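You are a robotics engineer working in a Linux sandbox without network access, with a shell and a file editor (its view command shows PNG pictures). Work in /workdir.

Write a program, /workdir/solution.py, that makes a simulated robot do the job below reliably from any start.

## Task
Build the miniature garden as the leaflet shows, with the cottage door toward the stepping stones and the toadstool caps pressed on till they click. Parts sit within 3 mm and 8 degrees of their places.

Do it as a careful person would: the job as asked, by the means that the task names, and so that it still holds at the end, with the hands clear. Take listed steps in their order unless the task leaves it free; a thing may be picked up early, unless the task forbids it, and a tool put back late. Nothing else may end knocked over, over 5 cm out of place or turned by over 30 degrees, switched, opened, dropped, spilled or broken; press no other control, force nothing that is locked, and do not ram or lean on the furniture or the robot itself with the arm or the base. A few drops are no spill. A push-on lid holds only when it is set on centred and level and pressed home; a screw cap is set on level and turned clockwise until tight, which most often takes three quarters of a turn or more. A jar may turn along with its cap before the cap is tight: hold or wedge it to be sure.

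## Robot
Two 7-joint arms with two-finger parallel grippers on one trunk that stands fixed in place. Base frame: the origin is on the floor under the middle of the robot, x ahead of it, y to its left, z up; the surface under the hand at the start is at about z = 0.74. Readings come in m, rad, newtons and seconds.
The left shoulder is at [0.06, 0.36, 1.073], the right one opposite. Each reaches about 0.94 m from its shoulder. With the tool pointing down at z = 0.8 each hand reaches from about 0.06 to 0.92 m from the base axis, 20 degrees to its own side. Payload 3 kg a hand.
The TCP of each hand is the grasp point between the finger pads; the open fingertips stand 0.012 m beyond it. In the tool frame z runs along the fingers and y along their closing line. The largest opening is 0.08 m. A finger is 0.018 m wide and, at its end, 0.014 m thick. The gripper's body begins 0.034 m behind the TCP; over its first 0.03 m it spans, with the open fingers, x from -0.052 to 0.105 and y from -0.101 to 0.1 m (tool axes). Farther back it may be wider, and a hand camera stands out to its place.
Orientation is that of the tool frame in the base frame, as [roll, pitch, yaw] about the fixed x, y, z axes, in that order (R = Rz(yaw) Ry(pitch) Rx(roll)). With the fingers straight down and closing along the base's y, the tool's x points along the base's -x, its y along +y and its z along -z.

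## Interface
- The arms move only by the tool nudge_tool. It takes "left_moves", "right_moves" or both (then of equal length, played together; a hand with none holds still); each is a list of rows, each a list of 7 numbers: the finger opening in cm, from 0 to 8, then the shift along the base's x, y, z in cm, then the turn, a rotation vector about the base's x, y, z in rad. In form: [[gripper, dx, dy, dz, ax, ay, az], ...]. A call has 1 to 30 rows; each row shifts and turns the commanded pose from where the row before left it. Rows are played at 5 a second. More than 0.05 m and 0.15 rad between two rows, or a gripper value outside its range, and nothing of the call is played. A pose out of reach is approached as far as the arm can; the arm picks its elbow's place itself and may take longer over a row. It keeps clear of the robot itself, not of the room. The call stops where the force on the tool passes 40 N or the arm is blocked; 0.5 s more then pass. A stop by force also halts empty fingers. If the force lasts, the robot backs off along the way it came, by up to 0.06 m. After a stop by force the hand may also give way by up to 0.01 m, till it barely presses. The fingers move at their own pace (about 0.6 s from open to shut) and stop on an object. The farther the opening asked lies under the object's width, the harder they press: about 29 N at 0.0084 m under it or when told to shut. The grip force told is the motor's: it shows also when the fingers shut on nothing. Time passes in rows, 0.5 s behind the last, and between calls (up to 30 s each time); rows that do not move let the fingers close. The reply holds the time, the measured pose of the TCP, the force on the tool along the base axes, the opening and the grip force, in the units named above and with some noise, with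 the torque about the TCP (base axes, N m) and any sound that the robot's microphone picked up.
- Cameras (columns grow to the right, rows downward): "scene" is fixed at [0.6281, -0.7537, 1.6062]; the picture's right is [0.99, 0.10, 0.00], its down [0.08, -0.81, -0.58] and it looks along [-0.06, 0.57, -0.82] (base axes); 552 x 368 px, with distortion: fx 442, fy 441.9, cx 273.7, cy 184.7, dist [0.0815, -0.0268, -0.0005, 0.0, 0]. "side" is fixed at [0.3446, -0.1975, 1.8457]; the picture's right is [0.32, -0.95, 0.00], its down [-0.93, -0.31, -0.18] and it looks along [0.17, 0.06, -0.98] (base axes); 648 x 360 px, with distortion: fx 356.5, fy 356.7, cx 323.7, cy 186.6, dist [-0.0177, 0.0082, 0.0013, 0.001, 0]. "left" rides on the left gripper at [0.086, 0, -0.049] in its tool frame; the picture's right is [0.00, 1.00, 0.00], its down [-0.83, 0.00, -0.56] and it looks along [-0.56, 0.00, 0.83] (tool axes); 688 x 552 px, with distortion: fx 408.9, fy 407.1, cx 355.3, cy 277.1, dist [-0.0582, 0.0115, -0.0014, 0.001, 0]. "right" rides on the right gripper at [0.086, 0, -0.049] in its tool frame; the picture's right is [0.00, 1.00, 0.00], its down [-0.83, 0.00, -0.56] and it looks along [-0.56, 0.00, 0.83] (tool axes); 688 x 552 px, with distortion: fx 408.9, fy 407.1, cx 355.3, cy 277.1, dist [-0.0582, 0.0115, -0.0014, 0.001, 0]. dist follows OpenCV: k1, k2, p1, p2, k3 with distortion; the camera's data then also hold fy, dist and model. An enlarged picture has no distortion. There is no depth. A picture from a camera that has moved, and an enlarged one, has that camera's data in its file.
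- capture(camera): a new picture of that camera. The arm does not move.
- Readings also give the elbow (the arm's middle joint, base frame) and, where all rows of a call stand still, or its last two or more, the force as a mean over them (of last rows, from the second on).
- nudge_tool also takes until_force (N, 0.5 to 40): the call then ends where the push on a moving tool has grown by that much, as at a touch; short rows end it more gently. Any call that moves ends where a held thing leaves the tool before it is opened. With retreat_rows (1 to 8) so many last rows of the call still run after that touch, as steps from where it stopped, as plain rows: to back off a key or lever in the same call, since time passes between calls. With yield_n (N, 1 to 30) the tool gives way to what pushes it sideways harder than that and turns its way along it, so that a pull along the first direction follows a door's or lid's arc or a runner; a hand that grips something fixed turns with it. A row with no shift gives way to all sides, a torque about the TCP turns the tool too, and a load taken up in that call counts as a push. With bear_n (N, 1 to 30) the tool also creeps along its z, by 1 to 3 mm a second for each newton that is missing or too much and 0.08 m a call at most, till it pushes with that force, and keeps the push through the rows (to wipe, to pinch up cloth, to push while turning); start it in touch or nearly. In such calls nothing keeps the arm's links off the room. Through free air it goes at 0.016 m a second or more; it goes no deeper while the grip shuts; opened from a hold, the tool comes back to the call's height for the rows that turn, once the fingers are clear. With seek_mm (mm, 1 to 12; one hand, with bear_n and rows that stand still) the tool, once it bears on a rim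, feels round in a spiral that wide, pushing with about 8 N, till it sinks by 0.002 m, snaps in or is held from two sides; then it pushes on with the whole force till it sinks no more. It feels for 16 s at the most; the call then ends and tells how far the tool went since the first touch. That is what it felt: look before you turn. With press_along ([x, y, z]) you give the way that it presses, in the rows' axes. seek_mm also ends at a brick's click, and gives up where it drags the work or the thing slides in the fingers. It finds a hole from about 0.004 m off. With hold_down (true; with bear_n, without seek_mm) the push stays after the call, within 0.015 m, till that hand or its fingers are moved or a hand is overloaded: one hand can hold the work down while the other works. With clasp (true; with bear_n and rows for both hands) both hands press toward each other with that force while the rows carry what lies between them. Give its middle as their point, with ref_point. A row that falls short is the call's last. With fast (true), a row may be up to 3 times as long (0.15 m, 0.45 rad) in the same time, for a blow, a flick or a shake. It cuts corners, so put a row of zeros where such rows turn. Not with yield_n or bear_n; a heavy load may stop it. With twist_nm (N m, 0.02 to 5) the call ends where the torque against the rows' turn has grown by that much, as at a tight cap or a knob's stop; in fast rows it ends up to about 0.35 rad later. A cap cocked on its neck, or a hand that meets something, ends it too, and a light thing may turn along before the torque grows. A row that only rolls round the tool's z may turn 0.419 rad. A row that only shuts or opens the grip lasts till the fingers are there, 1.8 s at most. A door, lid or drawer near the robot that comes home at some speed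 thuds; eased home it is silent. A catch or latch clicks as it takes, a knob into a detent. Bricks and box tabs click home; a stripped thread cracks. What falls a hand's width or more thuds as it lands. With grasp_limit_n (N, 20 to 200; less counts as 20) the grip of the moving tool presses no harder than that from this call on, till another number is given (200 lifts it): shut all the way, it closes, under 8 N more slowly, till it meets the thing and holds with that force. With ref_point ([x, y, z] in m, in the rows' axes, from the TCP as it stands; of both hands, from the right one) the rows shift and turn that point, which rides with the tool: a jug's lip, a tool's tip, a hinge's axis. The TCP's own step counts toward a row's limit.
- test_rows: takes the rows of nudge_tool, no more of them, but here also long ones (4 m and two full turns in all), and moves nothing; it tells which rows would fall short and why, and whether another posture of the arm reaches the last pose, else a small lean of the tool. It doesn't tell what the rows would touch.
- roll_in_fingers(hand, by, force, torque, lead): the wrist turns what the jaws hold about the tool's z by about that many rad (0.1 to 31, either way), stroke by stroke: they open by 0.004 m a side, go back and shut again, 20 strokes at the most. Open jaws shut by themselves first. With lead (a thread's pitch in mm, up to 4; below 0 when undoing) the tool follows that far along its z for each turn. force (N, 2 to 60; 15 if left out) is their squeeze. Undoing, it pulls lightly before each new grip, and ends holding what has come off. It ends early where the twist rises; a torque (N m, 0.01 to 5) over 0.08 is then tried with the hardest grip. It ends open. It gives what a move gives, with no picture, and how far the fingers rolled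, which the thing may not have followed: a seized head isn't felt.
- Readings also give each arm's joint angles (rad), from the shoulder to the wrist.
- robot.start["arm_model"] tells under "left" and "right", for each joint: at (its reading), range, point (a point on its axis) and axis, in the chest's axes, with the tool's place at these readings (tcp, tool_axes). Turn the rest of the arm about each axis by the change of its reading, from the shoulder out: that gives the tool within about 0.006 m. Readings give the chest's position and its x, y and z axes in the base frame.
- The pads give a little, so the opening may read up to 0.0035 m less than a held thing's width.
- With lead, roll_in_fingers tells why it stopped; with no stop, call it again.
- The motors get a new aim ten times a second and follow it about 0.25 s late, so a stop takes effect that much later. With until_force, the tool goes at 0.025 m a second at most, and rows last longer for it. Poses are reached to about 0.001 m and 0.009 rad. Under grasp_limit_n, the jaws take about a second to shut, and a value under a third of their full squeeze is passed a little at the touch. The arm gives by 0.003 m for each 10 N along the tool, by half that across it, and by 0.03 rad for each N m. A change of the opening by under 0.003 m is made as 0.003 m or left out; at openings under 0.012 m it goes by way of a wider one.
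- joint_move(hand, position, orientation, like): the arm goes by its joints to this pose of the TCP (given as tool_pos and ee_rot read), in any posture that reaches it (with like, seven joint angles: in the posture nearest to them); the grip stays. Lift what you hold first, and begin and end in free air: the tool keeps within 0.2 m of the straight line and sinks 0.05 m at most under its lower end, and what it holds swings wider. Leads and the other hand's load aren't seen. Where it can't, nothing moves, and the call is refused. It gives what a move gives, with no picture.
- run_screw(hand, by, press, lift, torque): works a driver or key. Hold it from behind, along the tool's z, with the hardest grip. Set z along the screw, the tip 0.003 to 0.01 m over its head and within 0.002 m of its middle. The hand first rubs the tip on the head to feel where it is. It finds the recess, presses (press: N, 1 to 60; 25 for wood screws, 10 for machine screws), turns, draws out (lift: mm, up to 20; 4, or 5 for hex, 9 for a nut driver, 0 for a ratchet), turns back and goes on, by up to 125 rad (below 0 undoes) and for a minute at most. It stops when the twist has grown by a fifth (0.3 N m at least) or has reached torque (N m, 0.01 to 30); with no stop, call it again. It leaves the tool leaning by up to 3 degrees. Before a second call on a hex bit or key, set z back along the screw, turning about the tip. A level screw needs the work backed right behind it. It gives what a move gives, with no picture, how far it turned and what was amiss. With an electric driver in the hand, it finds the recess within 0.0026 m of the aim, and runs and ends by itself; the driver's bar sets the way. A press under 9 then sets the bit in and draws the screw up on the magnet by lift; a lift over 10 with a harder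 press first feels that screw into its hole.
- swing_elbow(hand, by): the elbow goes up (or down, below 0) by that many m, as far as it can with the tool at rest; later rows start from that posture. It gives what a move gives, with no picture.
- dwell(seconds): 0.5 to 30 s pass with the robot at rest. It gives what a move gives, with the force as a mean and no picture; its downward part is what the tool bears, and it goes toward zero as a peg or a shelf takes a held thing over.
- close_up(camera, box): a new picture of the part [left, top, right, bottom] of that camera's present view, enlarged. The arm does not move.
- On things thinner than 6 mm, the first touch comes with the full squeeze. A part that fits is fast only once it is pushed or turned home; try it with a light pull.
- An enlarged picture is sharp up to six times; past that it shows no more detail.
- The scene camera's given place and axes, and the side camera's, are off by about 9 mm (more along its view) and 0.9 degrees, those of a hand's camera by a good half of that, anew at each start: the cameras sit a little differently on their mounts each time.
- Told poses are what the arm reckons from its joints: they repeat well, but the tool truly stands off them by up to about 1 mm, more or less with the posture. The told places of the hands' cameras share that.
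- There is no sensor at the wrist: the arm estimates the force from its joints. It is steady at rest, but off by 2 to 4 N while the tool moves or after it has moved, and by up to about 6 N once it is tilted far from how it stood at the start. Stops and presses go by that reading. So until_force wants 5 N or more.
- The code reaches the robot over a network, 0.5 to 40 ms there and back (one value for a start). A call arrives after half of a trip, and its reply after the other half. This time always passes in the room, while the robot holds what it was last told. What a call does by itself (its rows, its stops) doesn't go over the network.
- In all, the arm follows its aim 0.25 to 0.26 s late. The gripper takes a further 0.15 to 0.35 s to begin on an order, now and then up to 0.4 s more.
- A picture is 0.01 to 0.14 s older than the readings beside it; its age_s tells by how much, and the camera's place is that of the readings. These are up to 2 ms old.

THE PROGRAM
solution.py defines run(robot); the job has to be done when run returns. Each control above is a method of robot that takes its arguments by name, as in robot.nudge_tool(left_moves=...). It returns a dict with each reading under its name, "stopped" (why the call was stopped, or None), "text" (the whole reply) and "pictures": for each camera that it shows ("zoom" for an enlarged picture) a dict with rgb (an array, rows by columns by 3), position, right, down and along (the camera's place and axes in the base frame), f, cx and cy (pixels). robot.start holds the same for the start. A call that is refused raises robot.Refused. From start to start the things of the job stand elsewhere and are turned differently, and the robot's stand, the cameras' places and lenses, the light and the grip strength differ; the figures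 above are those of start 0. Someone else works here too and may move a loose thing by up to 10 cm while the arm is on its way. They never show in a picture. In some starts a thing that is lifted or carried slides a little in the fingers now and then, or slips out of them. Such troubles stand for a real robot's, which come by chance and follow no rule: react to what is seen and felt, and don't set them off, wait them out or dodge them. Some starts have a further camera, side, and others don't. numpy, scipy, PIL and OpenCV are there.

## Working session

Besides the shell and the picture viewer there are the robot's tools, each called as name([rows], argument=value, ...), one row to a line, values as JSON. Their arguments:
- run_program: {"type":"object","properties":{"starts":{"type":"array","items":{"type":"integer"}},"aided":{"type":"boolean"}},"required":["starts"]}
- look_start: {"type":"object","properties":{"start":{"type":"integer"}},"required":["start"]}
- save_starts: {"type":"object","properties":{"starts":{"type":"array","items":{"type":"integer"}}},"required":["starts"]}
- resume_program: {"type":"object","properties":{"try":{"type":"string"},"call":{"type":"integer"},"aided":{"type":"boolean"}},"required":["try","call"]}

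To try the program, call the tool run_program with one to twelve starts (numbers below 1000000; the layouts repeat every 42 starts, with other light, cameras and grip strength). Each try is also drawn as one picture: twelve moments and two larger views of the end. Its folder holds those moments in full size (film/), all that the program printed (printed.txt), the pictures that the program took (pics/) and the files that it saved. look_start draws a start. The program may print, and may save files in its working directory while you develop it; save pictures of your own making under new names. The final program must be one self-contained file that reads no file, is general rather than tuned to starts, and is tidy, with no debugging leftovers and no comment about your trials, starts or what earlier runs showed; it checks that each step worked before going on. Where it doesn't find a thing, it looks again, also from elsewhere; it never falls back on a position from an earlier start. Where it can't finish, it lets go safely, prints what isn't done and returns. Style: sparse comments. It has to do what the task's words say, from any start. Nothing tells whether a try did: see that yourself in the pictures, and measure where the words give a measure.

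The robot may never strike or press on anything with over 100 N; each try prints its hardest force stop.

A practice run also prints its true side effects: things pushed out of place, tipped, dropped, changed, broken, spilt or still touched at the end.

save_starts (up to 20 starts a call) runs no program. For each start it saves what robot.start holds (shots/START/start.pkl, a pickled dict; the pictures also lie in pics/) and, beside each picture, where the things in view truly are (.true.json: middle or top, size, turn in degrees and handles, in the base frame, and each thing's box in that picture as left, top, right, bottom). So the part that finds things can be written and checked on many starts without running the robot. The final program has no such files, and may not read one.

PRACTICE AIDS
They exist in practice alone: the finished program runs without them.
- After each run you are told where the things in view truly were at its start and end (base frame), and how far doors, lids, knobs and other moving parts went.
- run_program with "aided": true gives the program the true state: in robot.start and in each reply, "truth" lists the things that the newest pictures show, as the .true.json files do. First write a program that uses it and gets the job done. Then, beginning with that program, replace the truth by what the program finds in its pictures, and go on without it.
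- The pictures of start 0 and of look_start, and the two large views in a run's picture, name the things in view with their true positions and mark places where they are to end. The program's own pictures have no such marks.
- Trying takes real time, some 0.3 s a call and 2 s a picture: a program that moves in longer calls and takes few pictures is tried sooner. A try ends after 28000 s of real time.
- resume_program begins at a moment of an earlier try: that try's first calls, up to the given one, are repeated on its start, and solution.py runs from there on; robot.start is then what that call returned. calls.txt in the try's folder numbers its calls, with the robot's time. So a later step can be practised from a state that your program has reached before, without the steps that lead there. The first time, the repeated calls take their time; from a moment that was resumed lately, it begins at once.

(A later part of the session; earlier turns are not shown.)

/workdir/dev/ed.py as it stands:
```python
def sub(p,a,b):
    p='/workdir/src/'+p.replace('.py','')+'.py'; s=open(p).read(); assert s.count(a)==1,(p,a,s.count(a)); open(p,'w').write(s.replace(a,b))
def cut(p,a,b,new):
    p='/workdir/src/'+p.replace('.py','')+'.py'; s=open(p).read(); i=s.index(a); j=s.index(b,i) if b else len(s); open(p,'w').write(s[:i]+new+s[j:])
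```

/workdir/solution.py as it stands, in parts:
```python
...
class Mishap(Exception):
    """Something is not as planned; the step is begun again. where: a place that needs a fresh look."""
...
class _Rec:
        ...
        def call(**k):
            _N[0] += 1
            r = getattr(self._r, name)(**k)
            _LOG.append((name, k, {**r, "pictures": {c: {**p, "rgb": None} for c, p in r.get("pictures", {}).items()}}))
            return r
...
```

run_program(starts=[36,13,14,17,2,54,84,35], aided=true)

```text
start 36: the program ran to its end; ended at 525 s after 211 calls; force stops 0; side effects: none; picture: runs/032_start36/film.png
truly, at the start (base frame, m): garden base middle [0.564, -0.175, 0.752], turned -94.0 degrees; cottage middle [0.649, 0.085, 0.766], turned -164.0 degrees; footbridge middle [0.717, -0.33, 0.758], turned -9.0 degrees; picket fence middle [0.932, -0.431, 0.758], turned 2.0 degrees; picket fence middle [0.863, -0.468, 0.758], turned -105.0 degrees; fir trunk middle [0.728, -0.083, 0.774], turned -98.0 degrees; toadstool stem middle [0.63, -0.404, 0.757], turned -169.0 degrees; toadstool stem middle [0.7, -0.173, 0.757], turned -16.0 degrees; lamp post middle [0.626, 0.004, 0.773], turned -90.0 degrees; cottage roof middle [0.43, 0.158, 0.755], turned 76.0 degrees; chimney middle [0.513, 0.216, 0.759], turned -45.0 degrees; lower fir tier middle [0.785, 0.189, 0.752], turned -143.0 degrees; fir top middle [0.561, 0.049, 0.761], turned -59.0 degrees; toadstool cap middle [0.539, -0.379, 0.749], turned -170.0 degrees; toadstool cap middle [0.433, -0.409, 0.749], turned 130.0 degrees; largest slate middle [0.54, 0.485, 0.745], turned -90.0 degrees
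truly, at the end (base frame, m): garden base middle [0.564, -0.175, 0.752], turned -94.0 degrees; cottage middle [0.649, 0.085, 0.766], turned -164.0 degrees; footbridge middle [0.717, -0.33, 0.758], turned -9.0 degrees; picket fence middle [0.622, -0.272, 0.768], turned 86.0 degrees; picket fence middle [0.504, -0.083, 0.768], turned -94.0 degrees; fir trunk middle [0.728, -0.083, 0.774], turned -98.0 degrees; toadstool stem middle [0.63, -0.404, 0.757], turned -169.0 degrees; toadstool stem middle [0.7, -0.173, 0.757], turned -16.0 degrees; lamp post middle [0.626, 0.004, 0.773], turned -90.0 degrees; cottage roof middle [0.43, 0.158, 0.755], turned 76.0 degrees; chimney middle [0.513, 0.216, 0.759], turned -45.0 degrees; lower fir tier middle [0.785, 0.189, 0.752], turned -143.0 degrees; fir top middle [0.561, 0.049, 0.761], turned -59.0 degrees; toadstool cap middle [0.539, -0.379, 0.749], turned -170.0 degrees; toadstool cap middle [0.433, -0.409, 0.749], turned 130.0 degrees; middle slate middle [0.623, 0.5, 0.745], turned -90.0 degrees
Trying again: the right arm was stopped: the held thing left the tool.
Trying again: the picket fence has shifted in the hand.
Trying again: the right arm was stopped: the held thing left the tool.
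The garden is built.
VERDICT ['fir trunk [113.  10.   0.]', 'cottage [247.  10.  70.]', 'lower fir tier [322.  40.   0.]'] 12 [1.55 0.   0.  ]
real time 834 cpu 150

start 13: the program ran to its end; ended at 352 s after 154 calls; force stops 0; side effects: none; picture: runs/032_start13/film.png
truly, at the start (base frame, m): garden base middle [0.426, -0.052, 0.752], turned 36.0 degrees; cottage middle [0.5, 0.162, 0.766], turned 133.0 degrees; footbridge middle [0.545, -0.258, 0.758], turned -50.0 degrees; picket fence middle [0.689, -0.021, 0.758], turned 175.0 degrees; picket fence middle [0.68, -0.277, 0.758], turned -125.0 degrees; fir trunk middle [0.562, 0.159, 0.774], turned -122.0 degrees; toadstool stem middle [0.766, -0.088, 0.757], turned 152.0 degrees; toadstool stem middle [0.488, -0.288, 0.757], turned -7.0 degrees; lamp post middle [0.731, 0.229, 0.773], turned -95.0 degrees; cottage roof middle [0.701, 0.064, 0.755], turned 26.0 degrees; chimney middle [0.763, 0.252, 0.759], turned 8.0 degrees; lower fir tier middle [0.655, 0.274, 0.752], turned 58.0 degrees; fir top middle [0.477, 0.358, 0.761], turned -46.0 degrees; toadstool cap middle [0.76, -0.005, 0.749], turned 177.0 degrees; toadstool cap middle [0.636, -0.079, 0.749], turned 93.0 degrees; plant cup middle [0.635, 0.452, 0.773], turned -90.0 degrees
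truly, at the end (base frame, m): garden base middle [0.426, -0.052, 0.752], turned 36.0 degrees; cottage middle [0.5, 0.162, 0.766], turned 133.0 degrees; footbridge middle [0.544, -0.258, 0.758], turned -50.0 degrees; picket fence middle [0.395, -0.157, 0.768], turned -143.0 degrees; picket fence middle [0.461, 0.056, 0.768], turned -143.0 degrees; fir trunk middle [0.562, 0.159, 0.774], turned -122.0 degrees; toadstool stem middle [0.766, -0.088, 0.757], turned 152.0 degrees; toadstool stem middle [0.488, -0.288, 0.757], turned -7.0 degrees; lamp post middle [0.731, 0.229, 0.773], turned -95.0 degrees; cottage roof middle [0.701, 0.064, 0.755], turned 26.0 degrees; chimney middle [0.763, 0.252, 0.759], turned 8.0 degrees; lower fir tier middle [0.655, 0.274, 0.752], turned 58.0 degrees; fir top middle [0.477, 0.358, 0.761], turned -46.0 degrees; toadstool cap middle [0.76, -0.005, 0.749], turned 177.0 degrees; toadstool cap middle [0.636, -0.079, 0.749], turned 93.0 degrees; middle slate middle [0.623, 0.65, 0.745], turned -90.0 degrees
Trying again: the right arm was stopped: the held thing left the tool.
Trying again: the right arm was stopped: the held thing left the tool.
The garden is built.
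VERDICT ['fir trunk [331.  10.   0.]', 'cottage [224.  10.  97.]', 'lower fir tier [478.  40.   0.]'] 12 [1.4 0.  1. ]
real time 570 cpu 96

start 14: the program ran to its end; ended at 224 s after 117 calls; force stops 0; side effects: none; picture: runs/032_start14/film.png
truly, at the start (base frame, m): garden base middle [0.605, 0.02, 0.752], turned -90.0 degrees; cottage middle [0.395, 0.066, 0.766], turned -154.0 degrees; footbridge middle [0.731, -0.286, 0.758], turned 171.0 degrees; picket fence middle [0.653, -0.264, 0.758], turned -133.0 degrees; picket fence middle [0.492, -0.172, 0.758], turned 37.0 degrees; fir trunk middle [0.576, 0.199, 0.774], turned -61.0 degrees; toadstool stem middle [0.81, -0.274, 0.757], turned -29.0 degrees; toadstool stem middle [0.565, -0.26, 0.757], turned -113.0 degrees; lamp post middle [0.653, 0.293, 0.773], turned -66.0 degrees; cottage roof middle [0.349, 0.214, 0.755], turned -23.0 degrees; chimney middle [0.657, 0.257, 0.759], turned 122.0 degrees; lower fir tier middle [0.526, 0.273, 0.752], turned -131.0 degrees; fir top middle [0.739, -0.078, 0.761], turned -46.0 degrees; toadstool cap middle [0.677, -0.194, 0.749], turned 102.0 degrees; toadstool cap middle [0.539, -0.338, 0.749], turned 103.0 degrees; spout middle [0.56, 0.495, 0.754], turned -90.0 degrees
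truly, at the end (base frame, m): garden base middle [0.605, 0.02, 0.752], turned -90.0 degrees; cottage middle [0.395, 0.066, 0.766], turned -154.0 degrees; footbridge middle [0.731, -0.286, 0.758], turned 171.0 degrees; picket fence middle [0.67, -0.072, 0.768], turned -90.0 degrees; picket fence middle [0.539, 0.109, 0.768], turned -90.0 degrees; fir trunk middle [0.576, 0.199, 0.774], turned -61.0 degrees; toadstool stem middle [0.81, -0.274, 0.757], turned -29.0 degrees; toadstool stem middle [0.565, -0.26, 0.757], turned -113.0 degrees; lamp post middle [0.653, 0.293, 0.773], turned -66.0 degrees; cottage roof middle [0.349, 0.214, 0.755], turned -23.0 degrees; chimney middle [0.657, 0.257, 0.759], turned 122.0 degrees; lower fir tier middle [0.526, 0.273, 0.752], turned -131.0 degrees; fir top middle [0.739, -0.078, 0.761], turned -46.0 degrees; toadstool cap middle [0.677, -0.194, 0.749], turned 102.0 degrees; toadstool cap middle [0.539, -0.338, 0.749], turned 103.0 degrees; plant cup middle [0.635, 0.502, 0.773], turned -90.0 degrees
Trying again: the left arm was stopped: the held thing left the tool.
The garden is built.
VERDICT ['fir trunk [113.  10.   0.]', 'cottage [251.  10.  64.]', 'lower fir tier [202.  40.   0.]'] 12 [1. 0. 0.]
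real time 349 cpu 39

start 17: the program ran to its end; ended at 466 s after 195 calls; force stops 0; side effects: none; picture: runs/032_start17/film.png
truly, at the start (base frame, m): garden base middle [0.537, -0.07, 0.752], turned -85.0 degrees; cottage middle [0.704, -0.096, 0.766], turned -65.0 degrees; footbridge middle [0.601, -0.438, 0.758], turned 65.0 degrees; picket fence middle [0.572, -0.317, 0.758], turned 149.0 degrees; picket fence middle [0.703, -0.273, 0.758], turned 73.0 degrees; fir trunk middle [0.728, 0.037, 0.774], turned -76.0 degrees; toadstool stem middle [0.778, -0.177, 0.757], turned 109.0 degrees; toadstool stem middle [0.798, -0.284, 0.757], turned 48.0 degrees; lamp post middle [0.633, 0.291, 0.773], turned -111.0 degrees; cottage roof middle [0.837, 0.246, 0.755], turned -30.0 degrees; chimney middle [0.726, 0.099, 0.759], turned 164.0 degrees; lower fir tier middle [0.599, 0.359, 0.752], turned 105.0 degrees; fir top middle [0.445, 0.177, 0.761], turned 135.0 degrees; toadstool cap middle [0.441, -0.294, 0.749], turned 139.0 degrees; toadstool cap middle [0.706, -0.412, 0.749], turned 110.0 degrees; spout middle [0.56, 0.445, 0.754], turned -90.0 degrees
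truly, at the end (base frame, m): garden base middle [0.537, -0.07, 0.752], turned -85.0 degrees; cottage middle [0.704, -0.096, 0.766], turned -65.0 degrees; footbridge middle [0.601, -0.438, 0.758], turned 65.0 degrees; picket fence middle [0.612, -0.156, 0.768], turned -85.0 degrees; picket fence middle [0.463, 0.012, 0.768], turned 95.0 degrees; fir trunk middle [0.728, 0.037, 0.774], turned -76.0 degrees; toadstool stem middle [0.778, -0.177, 0.757], turned 109.0 degrees; toadstool stem middle [0.798, -0.284, 0.757], turned 48.0 degrees; lamp post middle [0.633, 0.291, 0.773], turned -111.0 degrees; cottage roof middle [0.837, 0.246, 0.755], turned -30.0 degrees; chimney middle [0.726, 0.099, 0.759], turned 164.0 degrees; lower fir tier middle [0.599, 0.359, 0.752], turned 105.0 degrees; fir top middle [0.445, 0.177, 0.761], turned 135.0 degrees; toadstool cap middle [0.441, -0.294, 0.749], turned 139.0 degrees; toadstool cap middle [0.706, -0.412, 0.749], turned 110.0 degrees; plant cup middle [0.635, 0.452, 0.773], turned -90.0 degrees
Trying again: the right arm was stopped: the held thing left the tool.
Trying again: the left arm was stopped: the held thing left the tool.
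The garden is built.
VERDICT ['fir trunk [155.  10.   0.]', 'cottage [138.  10.  20.]', 'lower fir tier [332.  40.   0.]'] 12 [1.24 0.   0.  ]
real time 776 cpu 169

start 2: the program ran to its end; ended at 306 s after 147 calls; force stops 0; side effects: none; picture: runs/032_start2/film.png
truly, at the start (base frame, m): garden base middle [0.661, -0.161, 0.752], turned -174.0 degrees; cottage middle [0.705, 0.039, 0.766], turned -58.0 degrees; footbridge middle [0.591, -0.363, 0.758], turned 141.0 degrees; picket fence middle [0.702, -0.371, 0.758], turned -2.0 degrees; picket fence middle [0.448, -0.06, 0.758], turned 115.0 degrees; fir trunk middle [0.524, 0.071, 0.774], turned -107.0 degrees; toadstool stem middle [0.496, -0.487, 0.757], turned -31.0 degrees; toadstool stem middle [0.504, -0.429, 0.757], turned -140.0 degrees; lamp post middle [0.772, 0.164, 0.773], turned -120.0 degrees; cottage roof middle [0.701, 0.213, 0.755], turned -100.0 degrees; chimney middle [0.689, 0.101, 0.759], turned 122.0 degrees; lower fir tier middle [0.507, 0.13, 0.752], turned 86.0 degrees; fir top middle [0.343, 0.137, 0.761], turned 87.0 degrees; toadstool cap middle [0.7, -0.565, 0.749], turned 147.0 degrees; toadstool cap middle [0.676, -0.48, 0.749], turned 40.0 degrees; spout middle [0.56, 0.345, 0.754], turned -90.0 degrees
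truly, at the end (base frame, m): garden base middle [0.661, -0.161, 0.752], turned -174.0 degrees; cottage middle [0.705, 0.039, 0.766], turned -58.0 degrees; footbridge middle [0.591, -0.363, 0.758], turned 141.0 degrees; picket fence middle [0.74, -0.086, 0.768], turned 6.0 degrees; picket fence middle [0.577, -0.237, 0.768], turned 6.0 degrees; fir trunk middle [0.524, 0.071, 0.774], turned -107.0 degrees; toadstool stem middle [0.496, -0.487, 0.757], turned -31.0 degrees; toadstool stem middle [0.504, -0.429, 0.757], turned -140.0 degrees; lamp post middle [0.772, 0.164, 0.773], turned -120.0 degrees; cottage roof middle [0.701, 0.213, 0.755], turned -100.0 degrees; chimney middle [0.689, 0.101, 0.759], turned 122.0 degrees; lower fir tier middle [0.507, 0.13, 0.752], turned 86.0 degrees; fir top middle [0.343, 0.137, 0.761], turned 87.0 degrees; toadstool cap middle [0.7, -0.565, 0.749], turned 147.0 degrees; toadstool cap middle [0.676, -0.48, 0.749], turned 40.0 degrees; middle slate middle [0.623, 0.55, 0.745], turned -90.0 degrees
Trying again: the right arm was stopped: the held thing left the tool.
Trying again: the right arm was stopped: the held thing left the tool.
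The garden is built.
VERDICT ['fir trunk [356.  10.   0.]', 'cottage [239.  10. 116.]', 'lower fir tier [412.  40.   0.]'] 12 [1.63 0.   0.  ]
real time 485 cpu 77

start 54: the program ran to its end; ended at 465 s after 204 calls; force stops 0; side effects: none; picture: runs/032_start54/film.png
truly, at the start (base frame, m): garden base middle [0.673, 0.011, 0.752], turned -171.0 degrees; cottage middle [0.936, 0.355, 0.766], turned -135.0 degrees; footbridge middle [0.834, -0.277, 0.758], turned 72.0 degrees; picket fence middle [0.59, -0.312, 0.758], turned -7.0 degrees; picket fence middle [0.947, -0.318, 0.758], turned 170.0 degrees; fir trunk middle [0.835, 0.179, 0.774], turned -119.0 degrees; toadstool stem middle [0.756, 0.188, 0.757], turned -34.0 degrees; toadstool stem middle [0.763, -0.249, 0.757], turned 37.0 degrees; lamp post middle [0.824, 0.294, 0.773], turned -127.0 degrees; cottage roof middle [0.607, 0.167, 0.755], turned 149.0 degrees; chimney middle [0.595, 0.458, 0.759], turned 37.0 degrees; lower fir tier middle [0.754, 0.287, 0.752], turned 71.0 degrees; fir top middle [0.677, 0.419, 0.761], turned -20.0 degrees; toadstool cap middle [0.684, -0.209, 0.749], turned -174.0 degrees; toadstool cap middle [0.759, -0.178, 0.749], turned 96.0 degrees; spout middle [0.66, 0.495, 0.754], turned -90.0 degrees
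truly, at the end (base frame, m): garden base middle [0.673, 0.011, 0.752], turned -171.0 degrees; cottage middle [0.936, 0.355, 0.766], turned -135.0 degrees; footbridge middle [0.834, -0.277, 0.758], turned 72.0 degrees; picket fence middle [0.593, -0.068, 0.768], turned 8.0 degrees; picket fence middle [0.751, 0.09, 0.768], turned -171.0 degrees; fir trunk middle [0.835, 0.179, 0.774], turned -119.0 degrees; toadstool stem middle [0.756, 0.188, 0.757], turned -34.0 degrees; toadstool stem middle [0.763, -0.249, 0.757], turned 37.0 degrees; lamp post middle [0.824, 0.294, 0.773], turned -127.0 degrees; cottage roof middle [0.607, 0.167, 0.755], turned 149.0 degrees; chimney middle [0.595, 0.458, 0.759], turned 37.0 degrees; lower fir tier middle [0.754, 0.287, 0.752], turned 71.0 degrees; fir top middle [0.677, 0.419, 0.761], turned -20.0 degrees; toadstool cap middle [0.684, -0.21, 0.749], turned -174.0 degrees; toadstool cap middle [0.759, -0.178, 0.749], turned 96.0 degrees; smallest slate middle [0.645, 0.565, 0.745], turned -90.0 degrees
Trying again: the right arm was stopped: the held thing left the tool.
Trying again: the right arm was stopped: the held thing left the tool.
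The garden is built.
VERDICT ['fir trunk [207.  10.   0.]', 'cottage [448.  10.  36.]', 'lower fir tier [306.  40.   0.]'] 12 [1.41 0.   1.  ]
real time 727 cpu 119

start 84: the program ran to its end; ended at 541 s after 211 calls; force stops 0; side effects: none; picture: runs/032_start84/film.png
truly, at the start (base frame, m): garden base middle [0.564, -0.077, 0.752], turned -172.0 degrees; cottage middle [0.629, 0.252, 0.766], turned -146.0 degrees; footbridge middle [0.746, -0.201, 0.758], turned 96.0 degrees; picket fence middle [0.909, -0.34, 0.758], turned 165.0 degrees; picket fence middle [0.765, -0.311, 0.758], turned -11.0 degrees; fir trunk middle [0.574, 0.054, 0.774], turned -117.0 degrees; toadstool stem middle [0.396, -0.145, 0.757], turned -74.0 degrees; toadstool stem middle [0.58, -0.369, 0.757], turned -89.0 degrees; lamp post middle [0.674, 0.113, 0.773], turned -114.0 degrees; cottage roof middle [0.576, 0.155, 0.755], turned 115.0 degrees; chimney middle [0.383, -0.009, 0.759], turned 2.0 degrees; lower fir tier middle [0.819, 0.229, 0.752], turned -128.0 degrees; fir top middle [0.746, 0.041, 0.761], turned 179.0 degrees; toadstool cap middle [0.685, -0.36, 0.749], turned -10.0 degrees; toadstool cap middle [0.678, -0.465, 0.749], turned 117.0 degrees; plant cup middle [0.635, 0.402, 0.773], turned -90.0 degrees
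truly, at the end (base frame, m): garden base middle [0.564, -0.077, 0.752], turned -172.0 degrees; cottage middle [0.629, 0.252, 0.766], turned -146.0 degrees; footbridge middle [0.746, -0.201, 0.758], turned 96.0 degrees; picket fence middle [0.482, -0.155, 0.768], turned -172.0 degrees; picket fence middle [0.643, 0.0, 0.768], turned 8.0 degrees; fir trunk middle [0.574, 0.054, 0.774], turned -117.0 degrees; toadstool stem middle [0.396, -0.145, 0.757], turned -74.0 degrees; toadstool stem middle [0.58, -0.369, 0.757], turned -89.0 degrees; lamp post middle [0.674, 0.113, 0.773], turned -114.0 degrees; cottage roof middle [0.576, 0.155, 0.755], turned 115.0 degrees; chimney middle [0.383, -0.009, 0.759], turned 2.0 degrees; lower fir tier middle [0.819, 0.229, 0.752], turned -128.0 degrees; fir top middle [0.746, 0.041, 0.761], turned 179.0 degrees; toadstool cap middle [0.685, -0.36, 0.749], turned -10.0 degrees; toadstool cap middle [0.678, -0.465, 0.749], turned 117.0 degrees; middle slate middle [0.623, 0.6, 0.745], turned -90.0 degrees
Trying again: the right arm was stopped: the held thing left the tool.
Trying again: the right arm was stopped: stopped in row 6 (right hand): the held thing left the tool; the commanded pose is now the measured one.
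Trying again: the right arm was stopped: the held thing left the tool.
The garden is built.
VERDICT ['fir trunk [185.  10.   0.]', 'cottage [368.  10.  26.]', 'lower fir tier [372.  40.   0.]'] 12 [1.2 0.  0. ]
real time 892 cpu 222

start 35: the program ran to its end; ended at 103 s after 48 calls; force stops 0; side effects: none; picture: runs/032_start35/film.png
truly, at the start (base frame, m): garden base middle [0.709, -0.011, 0.752], turned -180.0 degrees; cottage middle [0.673, 0.184, 0.766], turned 13.0 degrees; footbridge middle [0.52, -0.167, 0.758], turned 39.0 degrees; picket fence middle [0.907, -0.308, 0.758], turned -144.0 degrees; picket fence middle [0.75, -0.371, 0.758], turned 138.0 degrees; fir trunk middle [0.75, 0.19, 0.774], turned -62.0 degrees; toadstool stem middle [0.664, -0.314, 0.757], turned -75.0 degrees; toadstool stem middle [0.687, -0.158, 0.757], turned 127.0 degrees; lamp post middle [0.767, 0.141, 0.773], turned -59.0 degrees; cottage roof middle [0.785, 0.3, 0.755], turned -131.0 degrees; chimney middle [0.617, 0.155, 0.759], turned 3.0 degrees; lower fir tier middle [0.511, 0.079, 0.752], turned -39.0 degrees; fir top middle [0.878, -0.069, 0.761], turned 71.0 degrees; toadstool cap middle [0.808, -0.193, 0.749], turned 138.0 degrees; toadstool cap middle [0.437, -0.126, 0.749], turned -120.0 degrees; spout middle [0.66, 0.445, 0.754], turned -90.0 degrees
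truly, at the end (base frame, m): garden base middle [0.709, -0.011, 0.752], turned -180.0 degrees; cottage middle [0.673, 0.184, 0.766], turned 13.0 degrees; footbridge middle [0.52, -0.167, 0.758], turned 39.0 degrees; picket fence middle [0.907, -0.308, 0.758], turned -144.0 degrees; picket fence middle [0.732, -0.217, 0.745], turned 96.0 degrees; fir trunk middle [0.75, 0.19, 0.774], turned -62.0 degrees; toadstool stem middle [0.664, -0.314, 0.757], turned -75.0 degrees; toadstool stem middle [0.687, -0.158, 0.757], turned 127.0 degrees; lamp post middle [0.767, 0.141, 0.773], turned -59.0 degrees; cottage roof middle [0.785, 0.3, 0.755], turned -131.0 degrees; chimney middle [0.617, 0.155, 0.759], turned 3.0 degrees; lower fir tier middle [0.511, 0.079, 0.752], turned -39.0 degrees; fir top middle [0.878, -0.069, 0.761], turned 71.0 degrees; toadstool cap middle [0.808, -0.193, 0.749], turned 138.0 degrees; toadstool cap middle [0.437, -0.126, 0.749], turned -120.0 degrees; leaflet middle [1.015, -0.051, 0.873], turned -90.0 degrees
tion.py", line 1641, in travel
    stopped = arm.play(way[1:], grip)
  File "solution.py", line 2336, in _dropping
    _play(self, poses[k:k + 4], min(self.opening + 14, 80))
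    ~~~~~^^^^^^^^^^^^^^^^^^^^^^^^^^^^^^^^^^^^^^^^^^^^^^^^^^
  File "solution.py", line 754, in play
    reply = self.robot.nudge_tool(**{self.side + "_moves": np.array(rows).tolist()}, **options)
  File "solution.py", line 2276, in call
    r = getattr(self._r, name)(**k)
           ~~~~~~~~~~~~^^
Refused: row 1 steps farther than a row can; nothing moved

real time 181 cpu 29
```

```bash
cd /workdir; grep -n Refused src/*.py; for s in 36 13 14 17 2 54 84; do echo "== $s"; grep -h -A4 "hand over" runs/032_start$s/notes.txt | cut -c1-130; grep -h "MISHAP\|DROP" runs/032_start$s/notes.txt | cut -c1-200; done
```

```text
== 36
94 hand over [560.   0. 940.] (4, 19, 0, 0, 90) [-0.42  0.86 -0.29] [-0.42 -0.86 -0.29]
95 swing [-0.62  1.06  1.17  1.89  0.41  0.92 -0.94] [ 0.3   0.57  0.02  1.81  1.26  1.44 -1.35]
101 held [-5.36  0.15  4.73] [-0.02 -5.76 -0.45] tilt 69.99 0.85 left
101 MISHAP the picket fence has shifted in the hand
102 STEP 8 picket fence
--
103 hand over [560.   0. 940.] (4, 19, 0, 0, 90) [-0.45  0.83 -0.32] [-0.45 -0.83 -0.32]
109 held [ 1.12 -0.05  0.42] [ 0.18 -0.13 -0.06] tilt 71.34 0.97 left
112 taken 3.5 4 [ 4.5  0.2 -0.9] [ 0.22  0.56  0.07  1.82  1.16  1.45 -2.91] [ 0.18  0.58  0.16  1.8   1.16  1.41 -1.32]
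114 STEP 8 picket fence
115 held [0.22 0.03 0.93] [-0.02 -0.6  -0.09] tilt 71.38 0.97 left
--
172 hand over [640.   0. 940.] (4, 19, 30, 0, 90) [-0.29  0.93 -0.21] [-0.29 -0.93 -0.21]
173 swing [-0.38  0.94  0.89  1.69  0.84  1.01 -2.01] [ 0.28  0.7   0.02  1.64  1.41  1.42 -2.18]
177 held [-0.53 -0.3   0.79] [ 0.28 -0.19 -0.11] tilt 71.11 0.96 left
180 taken 3.5 4 [4.1 2.9 0.6] [ 0.43  0.69 -0.25  1.68  1.48  1.58 -0.5 ] [-0.06  0.76  0.46  1.66  1.17  1.23 -2.13]
182 STEP 9 picket fence
64 DROP picket fence [ 652.73 -332.87  904.88] 870.58 [(array([ 932., -431.,  758.]), 0), (array([ 671., -226.,  745.]), 98)]
64 MISHAP the right arm was stopped: the held thing left the tool
101 MISHAP the picket fence has shifted in the hand
144 DROP picket fence [ 690.67 -412.7   869.44] 869.64 [(array([ 669., -521.,  758.]), 180), (array([504., -83., 768.]), 0)]
144 MISHAP the right arm was stopped: the held thing left the tool
== 13
88 hand over [640.   0. 940.] (4, 19, 0, 0, 90) [-0.3   0.88 -0.36] [-0.3  -0.88 -0.36]
92 DROP picket fence [ 572.13 -314.13  848.27] 821.67 [(array([ 395., -157.,  768.]), 0), (array([ 627., -252.,  745.]), 98)]
92 MISHAP the right arm was stopped: the held thing left the tool
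100 lawn [ 720. -473.  740.] -10.0 0.21
100 lawn [513. -86. 740.] 20.0 0.23
--
114 hand over [560.   0. 940.] (4, 26, 0, 0, 90) [-0.55  0.74 -0.39] [-0.55 -0.74 -0.39]
117 swing [-0.3   0.74  0.64  1.6   0.66  1.46 -2.65] [ 0.17  0.65  0.01  1.56  0.97  1.67 -2.81]
120 held [-1.26 -0.04  1.69] [ 0.02  0.05 -0.02] tilt 67.14 0.98 left
123 taken 3.6 4 [ 0.3  1.1 -3.1] [ 0.13  0.62  0.19  1.69  0.95  1.49 -2.8 ] [ 0.03  0.65  0.36  1.71  0.9   1.39 -1.2 ]
125 STEP 9 picket fence
51 DROP picket fence [ 643.83 -256.04  904.34] 869.84 [(array([689., -21., 758.]), 0), (array([ 531., -399.,  758.]), 180)]
51 MISHAP the right arm was stopped: the held thing left the tool
92 DROP picket fence [ 572.13 -314.13  848.27] 821.67 [(array([ 395., -157.,  768.]), 0), (array([ 627., -252.,  745.]), 98)]
92 MISHAP the right arm was stopped: the held thing left the tool
== 14
50 DROP picket fence [ 502.27 -115.53  865.1 ] 831.7 [(array([ 653., -264.,  758.]), 0), (array([ 468., -124.,  758.]), 0)]
50 MISHAP the left arm was stopped: the held thing left the tool
== 17
102 hand over [640.   0. 940.] (4, 26, 0, 0, 90) [-0.37 -0.82 -0.44] [-0.37  0.82 -0.44]
106 DROP picket fence [577.74 -79.66 907.38] 856.88 [(array([ 530., -122.,  763.]), 98), (array([463.,  12., 768.]), 0)]
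106 MISHAP the left arm was stopped: the held thing left the tool
114 lawn [537. -71. 740.] -85.0 0.7
114 base [-0.28  0.25 -0.25] 0.01 0.8
--
157 hand over [640.   0. 940.] (4, 26, 0, 0, 90) [-0.37 -0.81 -0.44] [-0.37  0.81 -0.44]
158 swing [-0.33  0.93  0.89  1.56  0.5   1.06 -1.15] [ 0.3   0.71  0.02  1.51  1.12  1.38 -1.41]
162 held [-1.45  0.   -0.09] [-0.08  0.18 -0.19] tilt 63.64 0.95 right
165 taken 3.5 4 [-2.4  0.3 -1.3] [-0.11  0.73  0.48  1.58  0.84  1.24  0.24] [ 0.11  0.73  0.26  1.52  0.98  1.29 -1.36]
167 STEP 9 picket fence
51 DROP picket fence [ 546.88 -239.5   866.25] 830.55 [(array([ 504., -263.,  745.]), 98), (array([ 703., -273.,  758.]), 0)]
51 MISHAP the right arm was stopped: the held thing left the tool
106 DROP picket fence [577.74 -79.66 907.38] 856.88 [(array([ 530., -122.,  763.]), 98), (array([463.,  12., 768.]), 0)]
106 MISHAP the left arm was stopped: the held thing left the tool
== 2
50 DROP picket fence [ 752.37 -139.58  823.42] 828.22 [(array([ 720., -233.,  776.]), 0), (array([448., -60., 758.]), 0)]
50 MISHAP the right arm was stopped: the held thing left the tool
96 DROP picket fence [ 482.01 -105.72  865.23] 830.63 [(array([740., -86., 768.]), 0), (array([ 478., -157.,  758.]), 0)]
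96 MISHAP the right arm was stopped: the held thing left the tool
== 54
104 hand over [560.   0. 940.] (4, 26, 0, 0, 90) [-0.47  0.82 -0.33] [-0.47 -0.82 -0.33]
107 DROP picket fence [659.06 -97.64 855.51] 827.11 [(array([ 674., -120.,  745.]), 98), (array([751.,  90., 768.]), 0)]
107 MISHAP the right arm was stopped: the held thing left the tool
115 lawn [675.  10. 740.] -170.0 0.73
115 base [0.31 0.12 0.03] -0.02 0.9
--
166 hand over [640.   0. 940.] (4, 26, 0, 0, 90) [-0.37 -0.82 -0.44] [-0.37  0.82 -0.44]
167 swing [-0.24  0.85  0.74  1.56  0.66  1.11 -1.22] [ 0.3   0.71  0.02  1.51  1.13  1.38 -1.4 ]
171 held [-1.63 -0.74  0.28] [-0.21  0.42 -0.17] tilt 64.46 0.88 right
174 taken 3.1 4 [ 0.   0.8 -1.2] [0.01 0.69 0.32 1.58 0.95 1.3  0.18] [-0.03  0.75  0.45  1.54  0.88  1.22 -1.32]
176 STEP 9 picket fence
51 DROP picket fence [ 673.7  -106.06  861.47] 826.37 [(array([ 688., -127.,  745.]), 98), (array([ 947., -318.,  758.]), 0)]
51 MISHAP the right arm was stopped: the held thing left the tool
107 DROP picket fence [659.06 -97.64 855.51] 827.11 [(array([ 674., -120.,  745.]), 98), (array([751.,  90., 768.]), 0)]
107 MISHAP the right arm was stopped: the held thing left the tool
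== 84
170 hand over [560.   0. 940.] (4, 19, 0, 0, 90) [-0.42  0.86 -0.29] [-0.42 -0.86 -0.29]
175 held [ 1.67 -0.16 -1.94] [-0.11 -8.74 -0.04] tilt 68.85 0.85 left
178 taken 3.4 4 [0.1 0.2 3.7] [ 0.16  0.61  0.17  1.74  1.03  1.46 -2.85] [ 0.13  0.59  0.23  1.81  1.18  1.36 -1.32]
180 STEP 9 picket fence
181 held [-0.37  0.48  0.59] [ 0.21 -1.26 -0.04] tilt 69.9 0.92 left
50 DROP picket fence [653.8  -27.31 869.2 ] 869.6 [(array([ 909., -340.,  758.]), 0), (array([ 693., -129.,  776.]), 0)]
50 MISHAP the right arm was stopped: the held thing left the tool
72 MISHAP the right arm was stopped: stopped in row 6 (right hand): the held thing left the tool; the commanded pose is now the measured one
139 DROP picket fence [453.04  75.14 834.05] 833.95 [(array([468.,  41., 745.]), 98), (array([643.,   0., 768.]), 0)]
139 MISHAP the right arm was stopped: the held thing left the tool
```

```bash
cd /workdir/dev; python3 - <<'EOF'
from ed import sub
sub('d_arm','''    def read(self, reply):
''','''    def call(self, control, **arguments):
        try:
            return getattr(self.robot, control)(**arguments)
        except self.robot.Refused as refusal:
            raise Mishap(f"{control} was refused: {refusal}") from None

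    def read(self, reply):
''')
sub('d_arm','self.robot.nudge_tool(**{','self.call("nudge_tool", **{')
sub('d_arm','self.robot.swing_elbow(hand','self.call("swing_elbow", hand')
sub('d_arm','self.robot.capture(camera','self.call("capture", camera')
sub('d_arm','self.robot.close_up(camera','self.call("close_up", camera')
EOF
cd ..; grep -n "self.robot" src/*.py; python3 dev/build.py final; python3 dev/lint.py; cp solution.py /tmp/final_033.py; rm -rf /tmp/src_033; cp -r src /tmp/src_033; cat src/a_geom.py | head -40; df -h /workdir | tail -1
```

```text
src/d_arm.py:156:        self.robot, self.side, self.sign = robot, side, 1 if side == "left" else -1
src/d_arm.py:167:            return getattr(self.robot, control)(**arguments)
src/d_arm.py:168:        except self.robot.Refused as refusal:
src/d_arm.py:281:            whole = View(self.robot.start["pictures"][self.side])
2225 lines
attrs never read set()
long lines [] False []
"""Builds the miniature garden. All lengths are in mm; poses are 4 x 4 matrices in the robot's base frame."""
import collections
import contextlib
import itertools

import cv2
import numpy as np
from scipy.ndimage import binary_erosion, binary_opening, label, maximum_filter1d
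from scipy.spatial import ConvexHull, cKDTree
from scipy.spatial.transform import Rotation

rad, deg, norm = np.radians, np.degrees, np.linalg.norm
UP = np.array([0.0, 0.0, 1.0])


# ---------------------------------------------------------------- geometry

def turn(vector):
    return Rotation.from_rotvec(np.array(vector, float)).as_matrix()


def turn_of(matrix):
    return Rotation.from_matrix(matrix[:3, :3]).as_rotvec()


def pose(place=(0, 0, 0), rot=None, yaw=0.0):
    T = np.eye(4)
    T[:3, :3] = turn(UP * yaw) if rot is None else rot
    T[:3, 3] = place
    return T


def inv(T):
    return pose(-T[:3, :3].T @ T[:3, 3], T[:3, :3].T)


def carry(T, points):
    return np.asarray(points, float) @ T[:3, :3].T + T[:3, 3]


/dev/vda        252G   12G   70G  15% /
```

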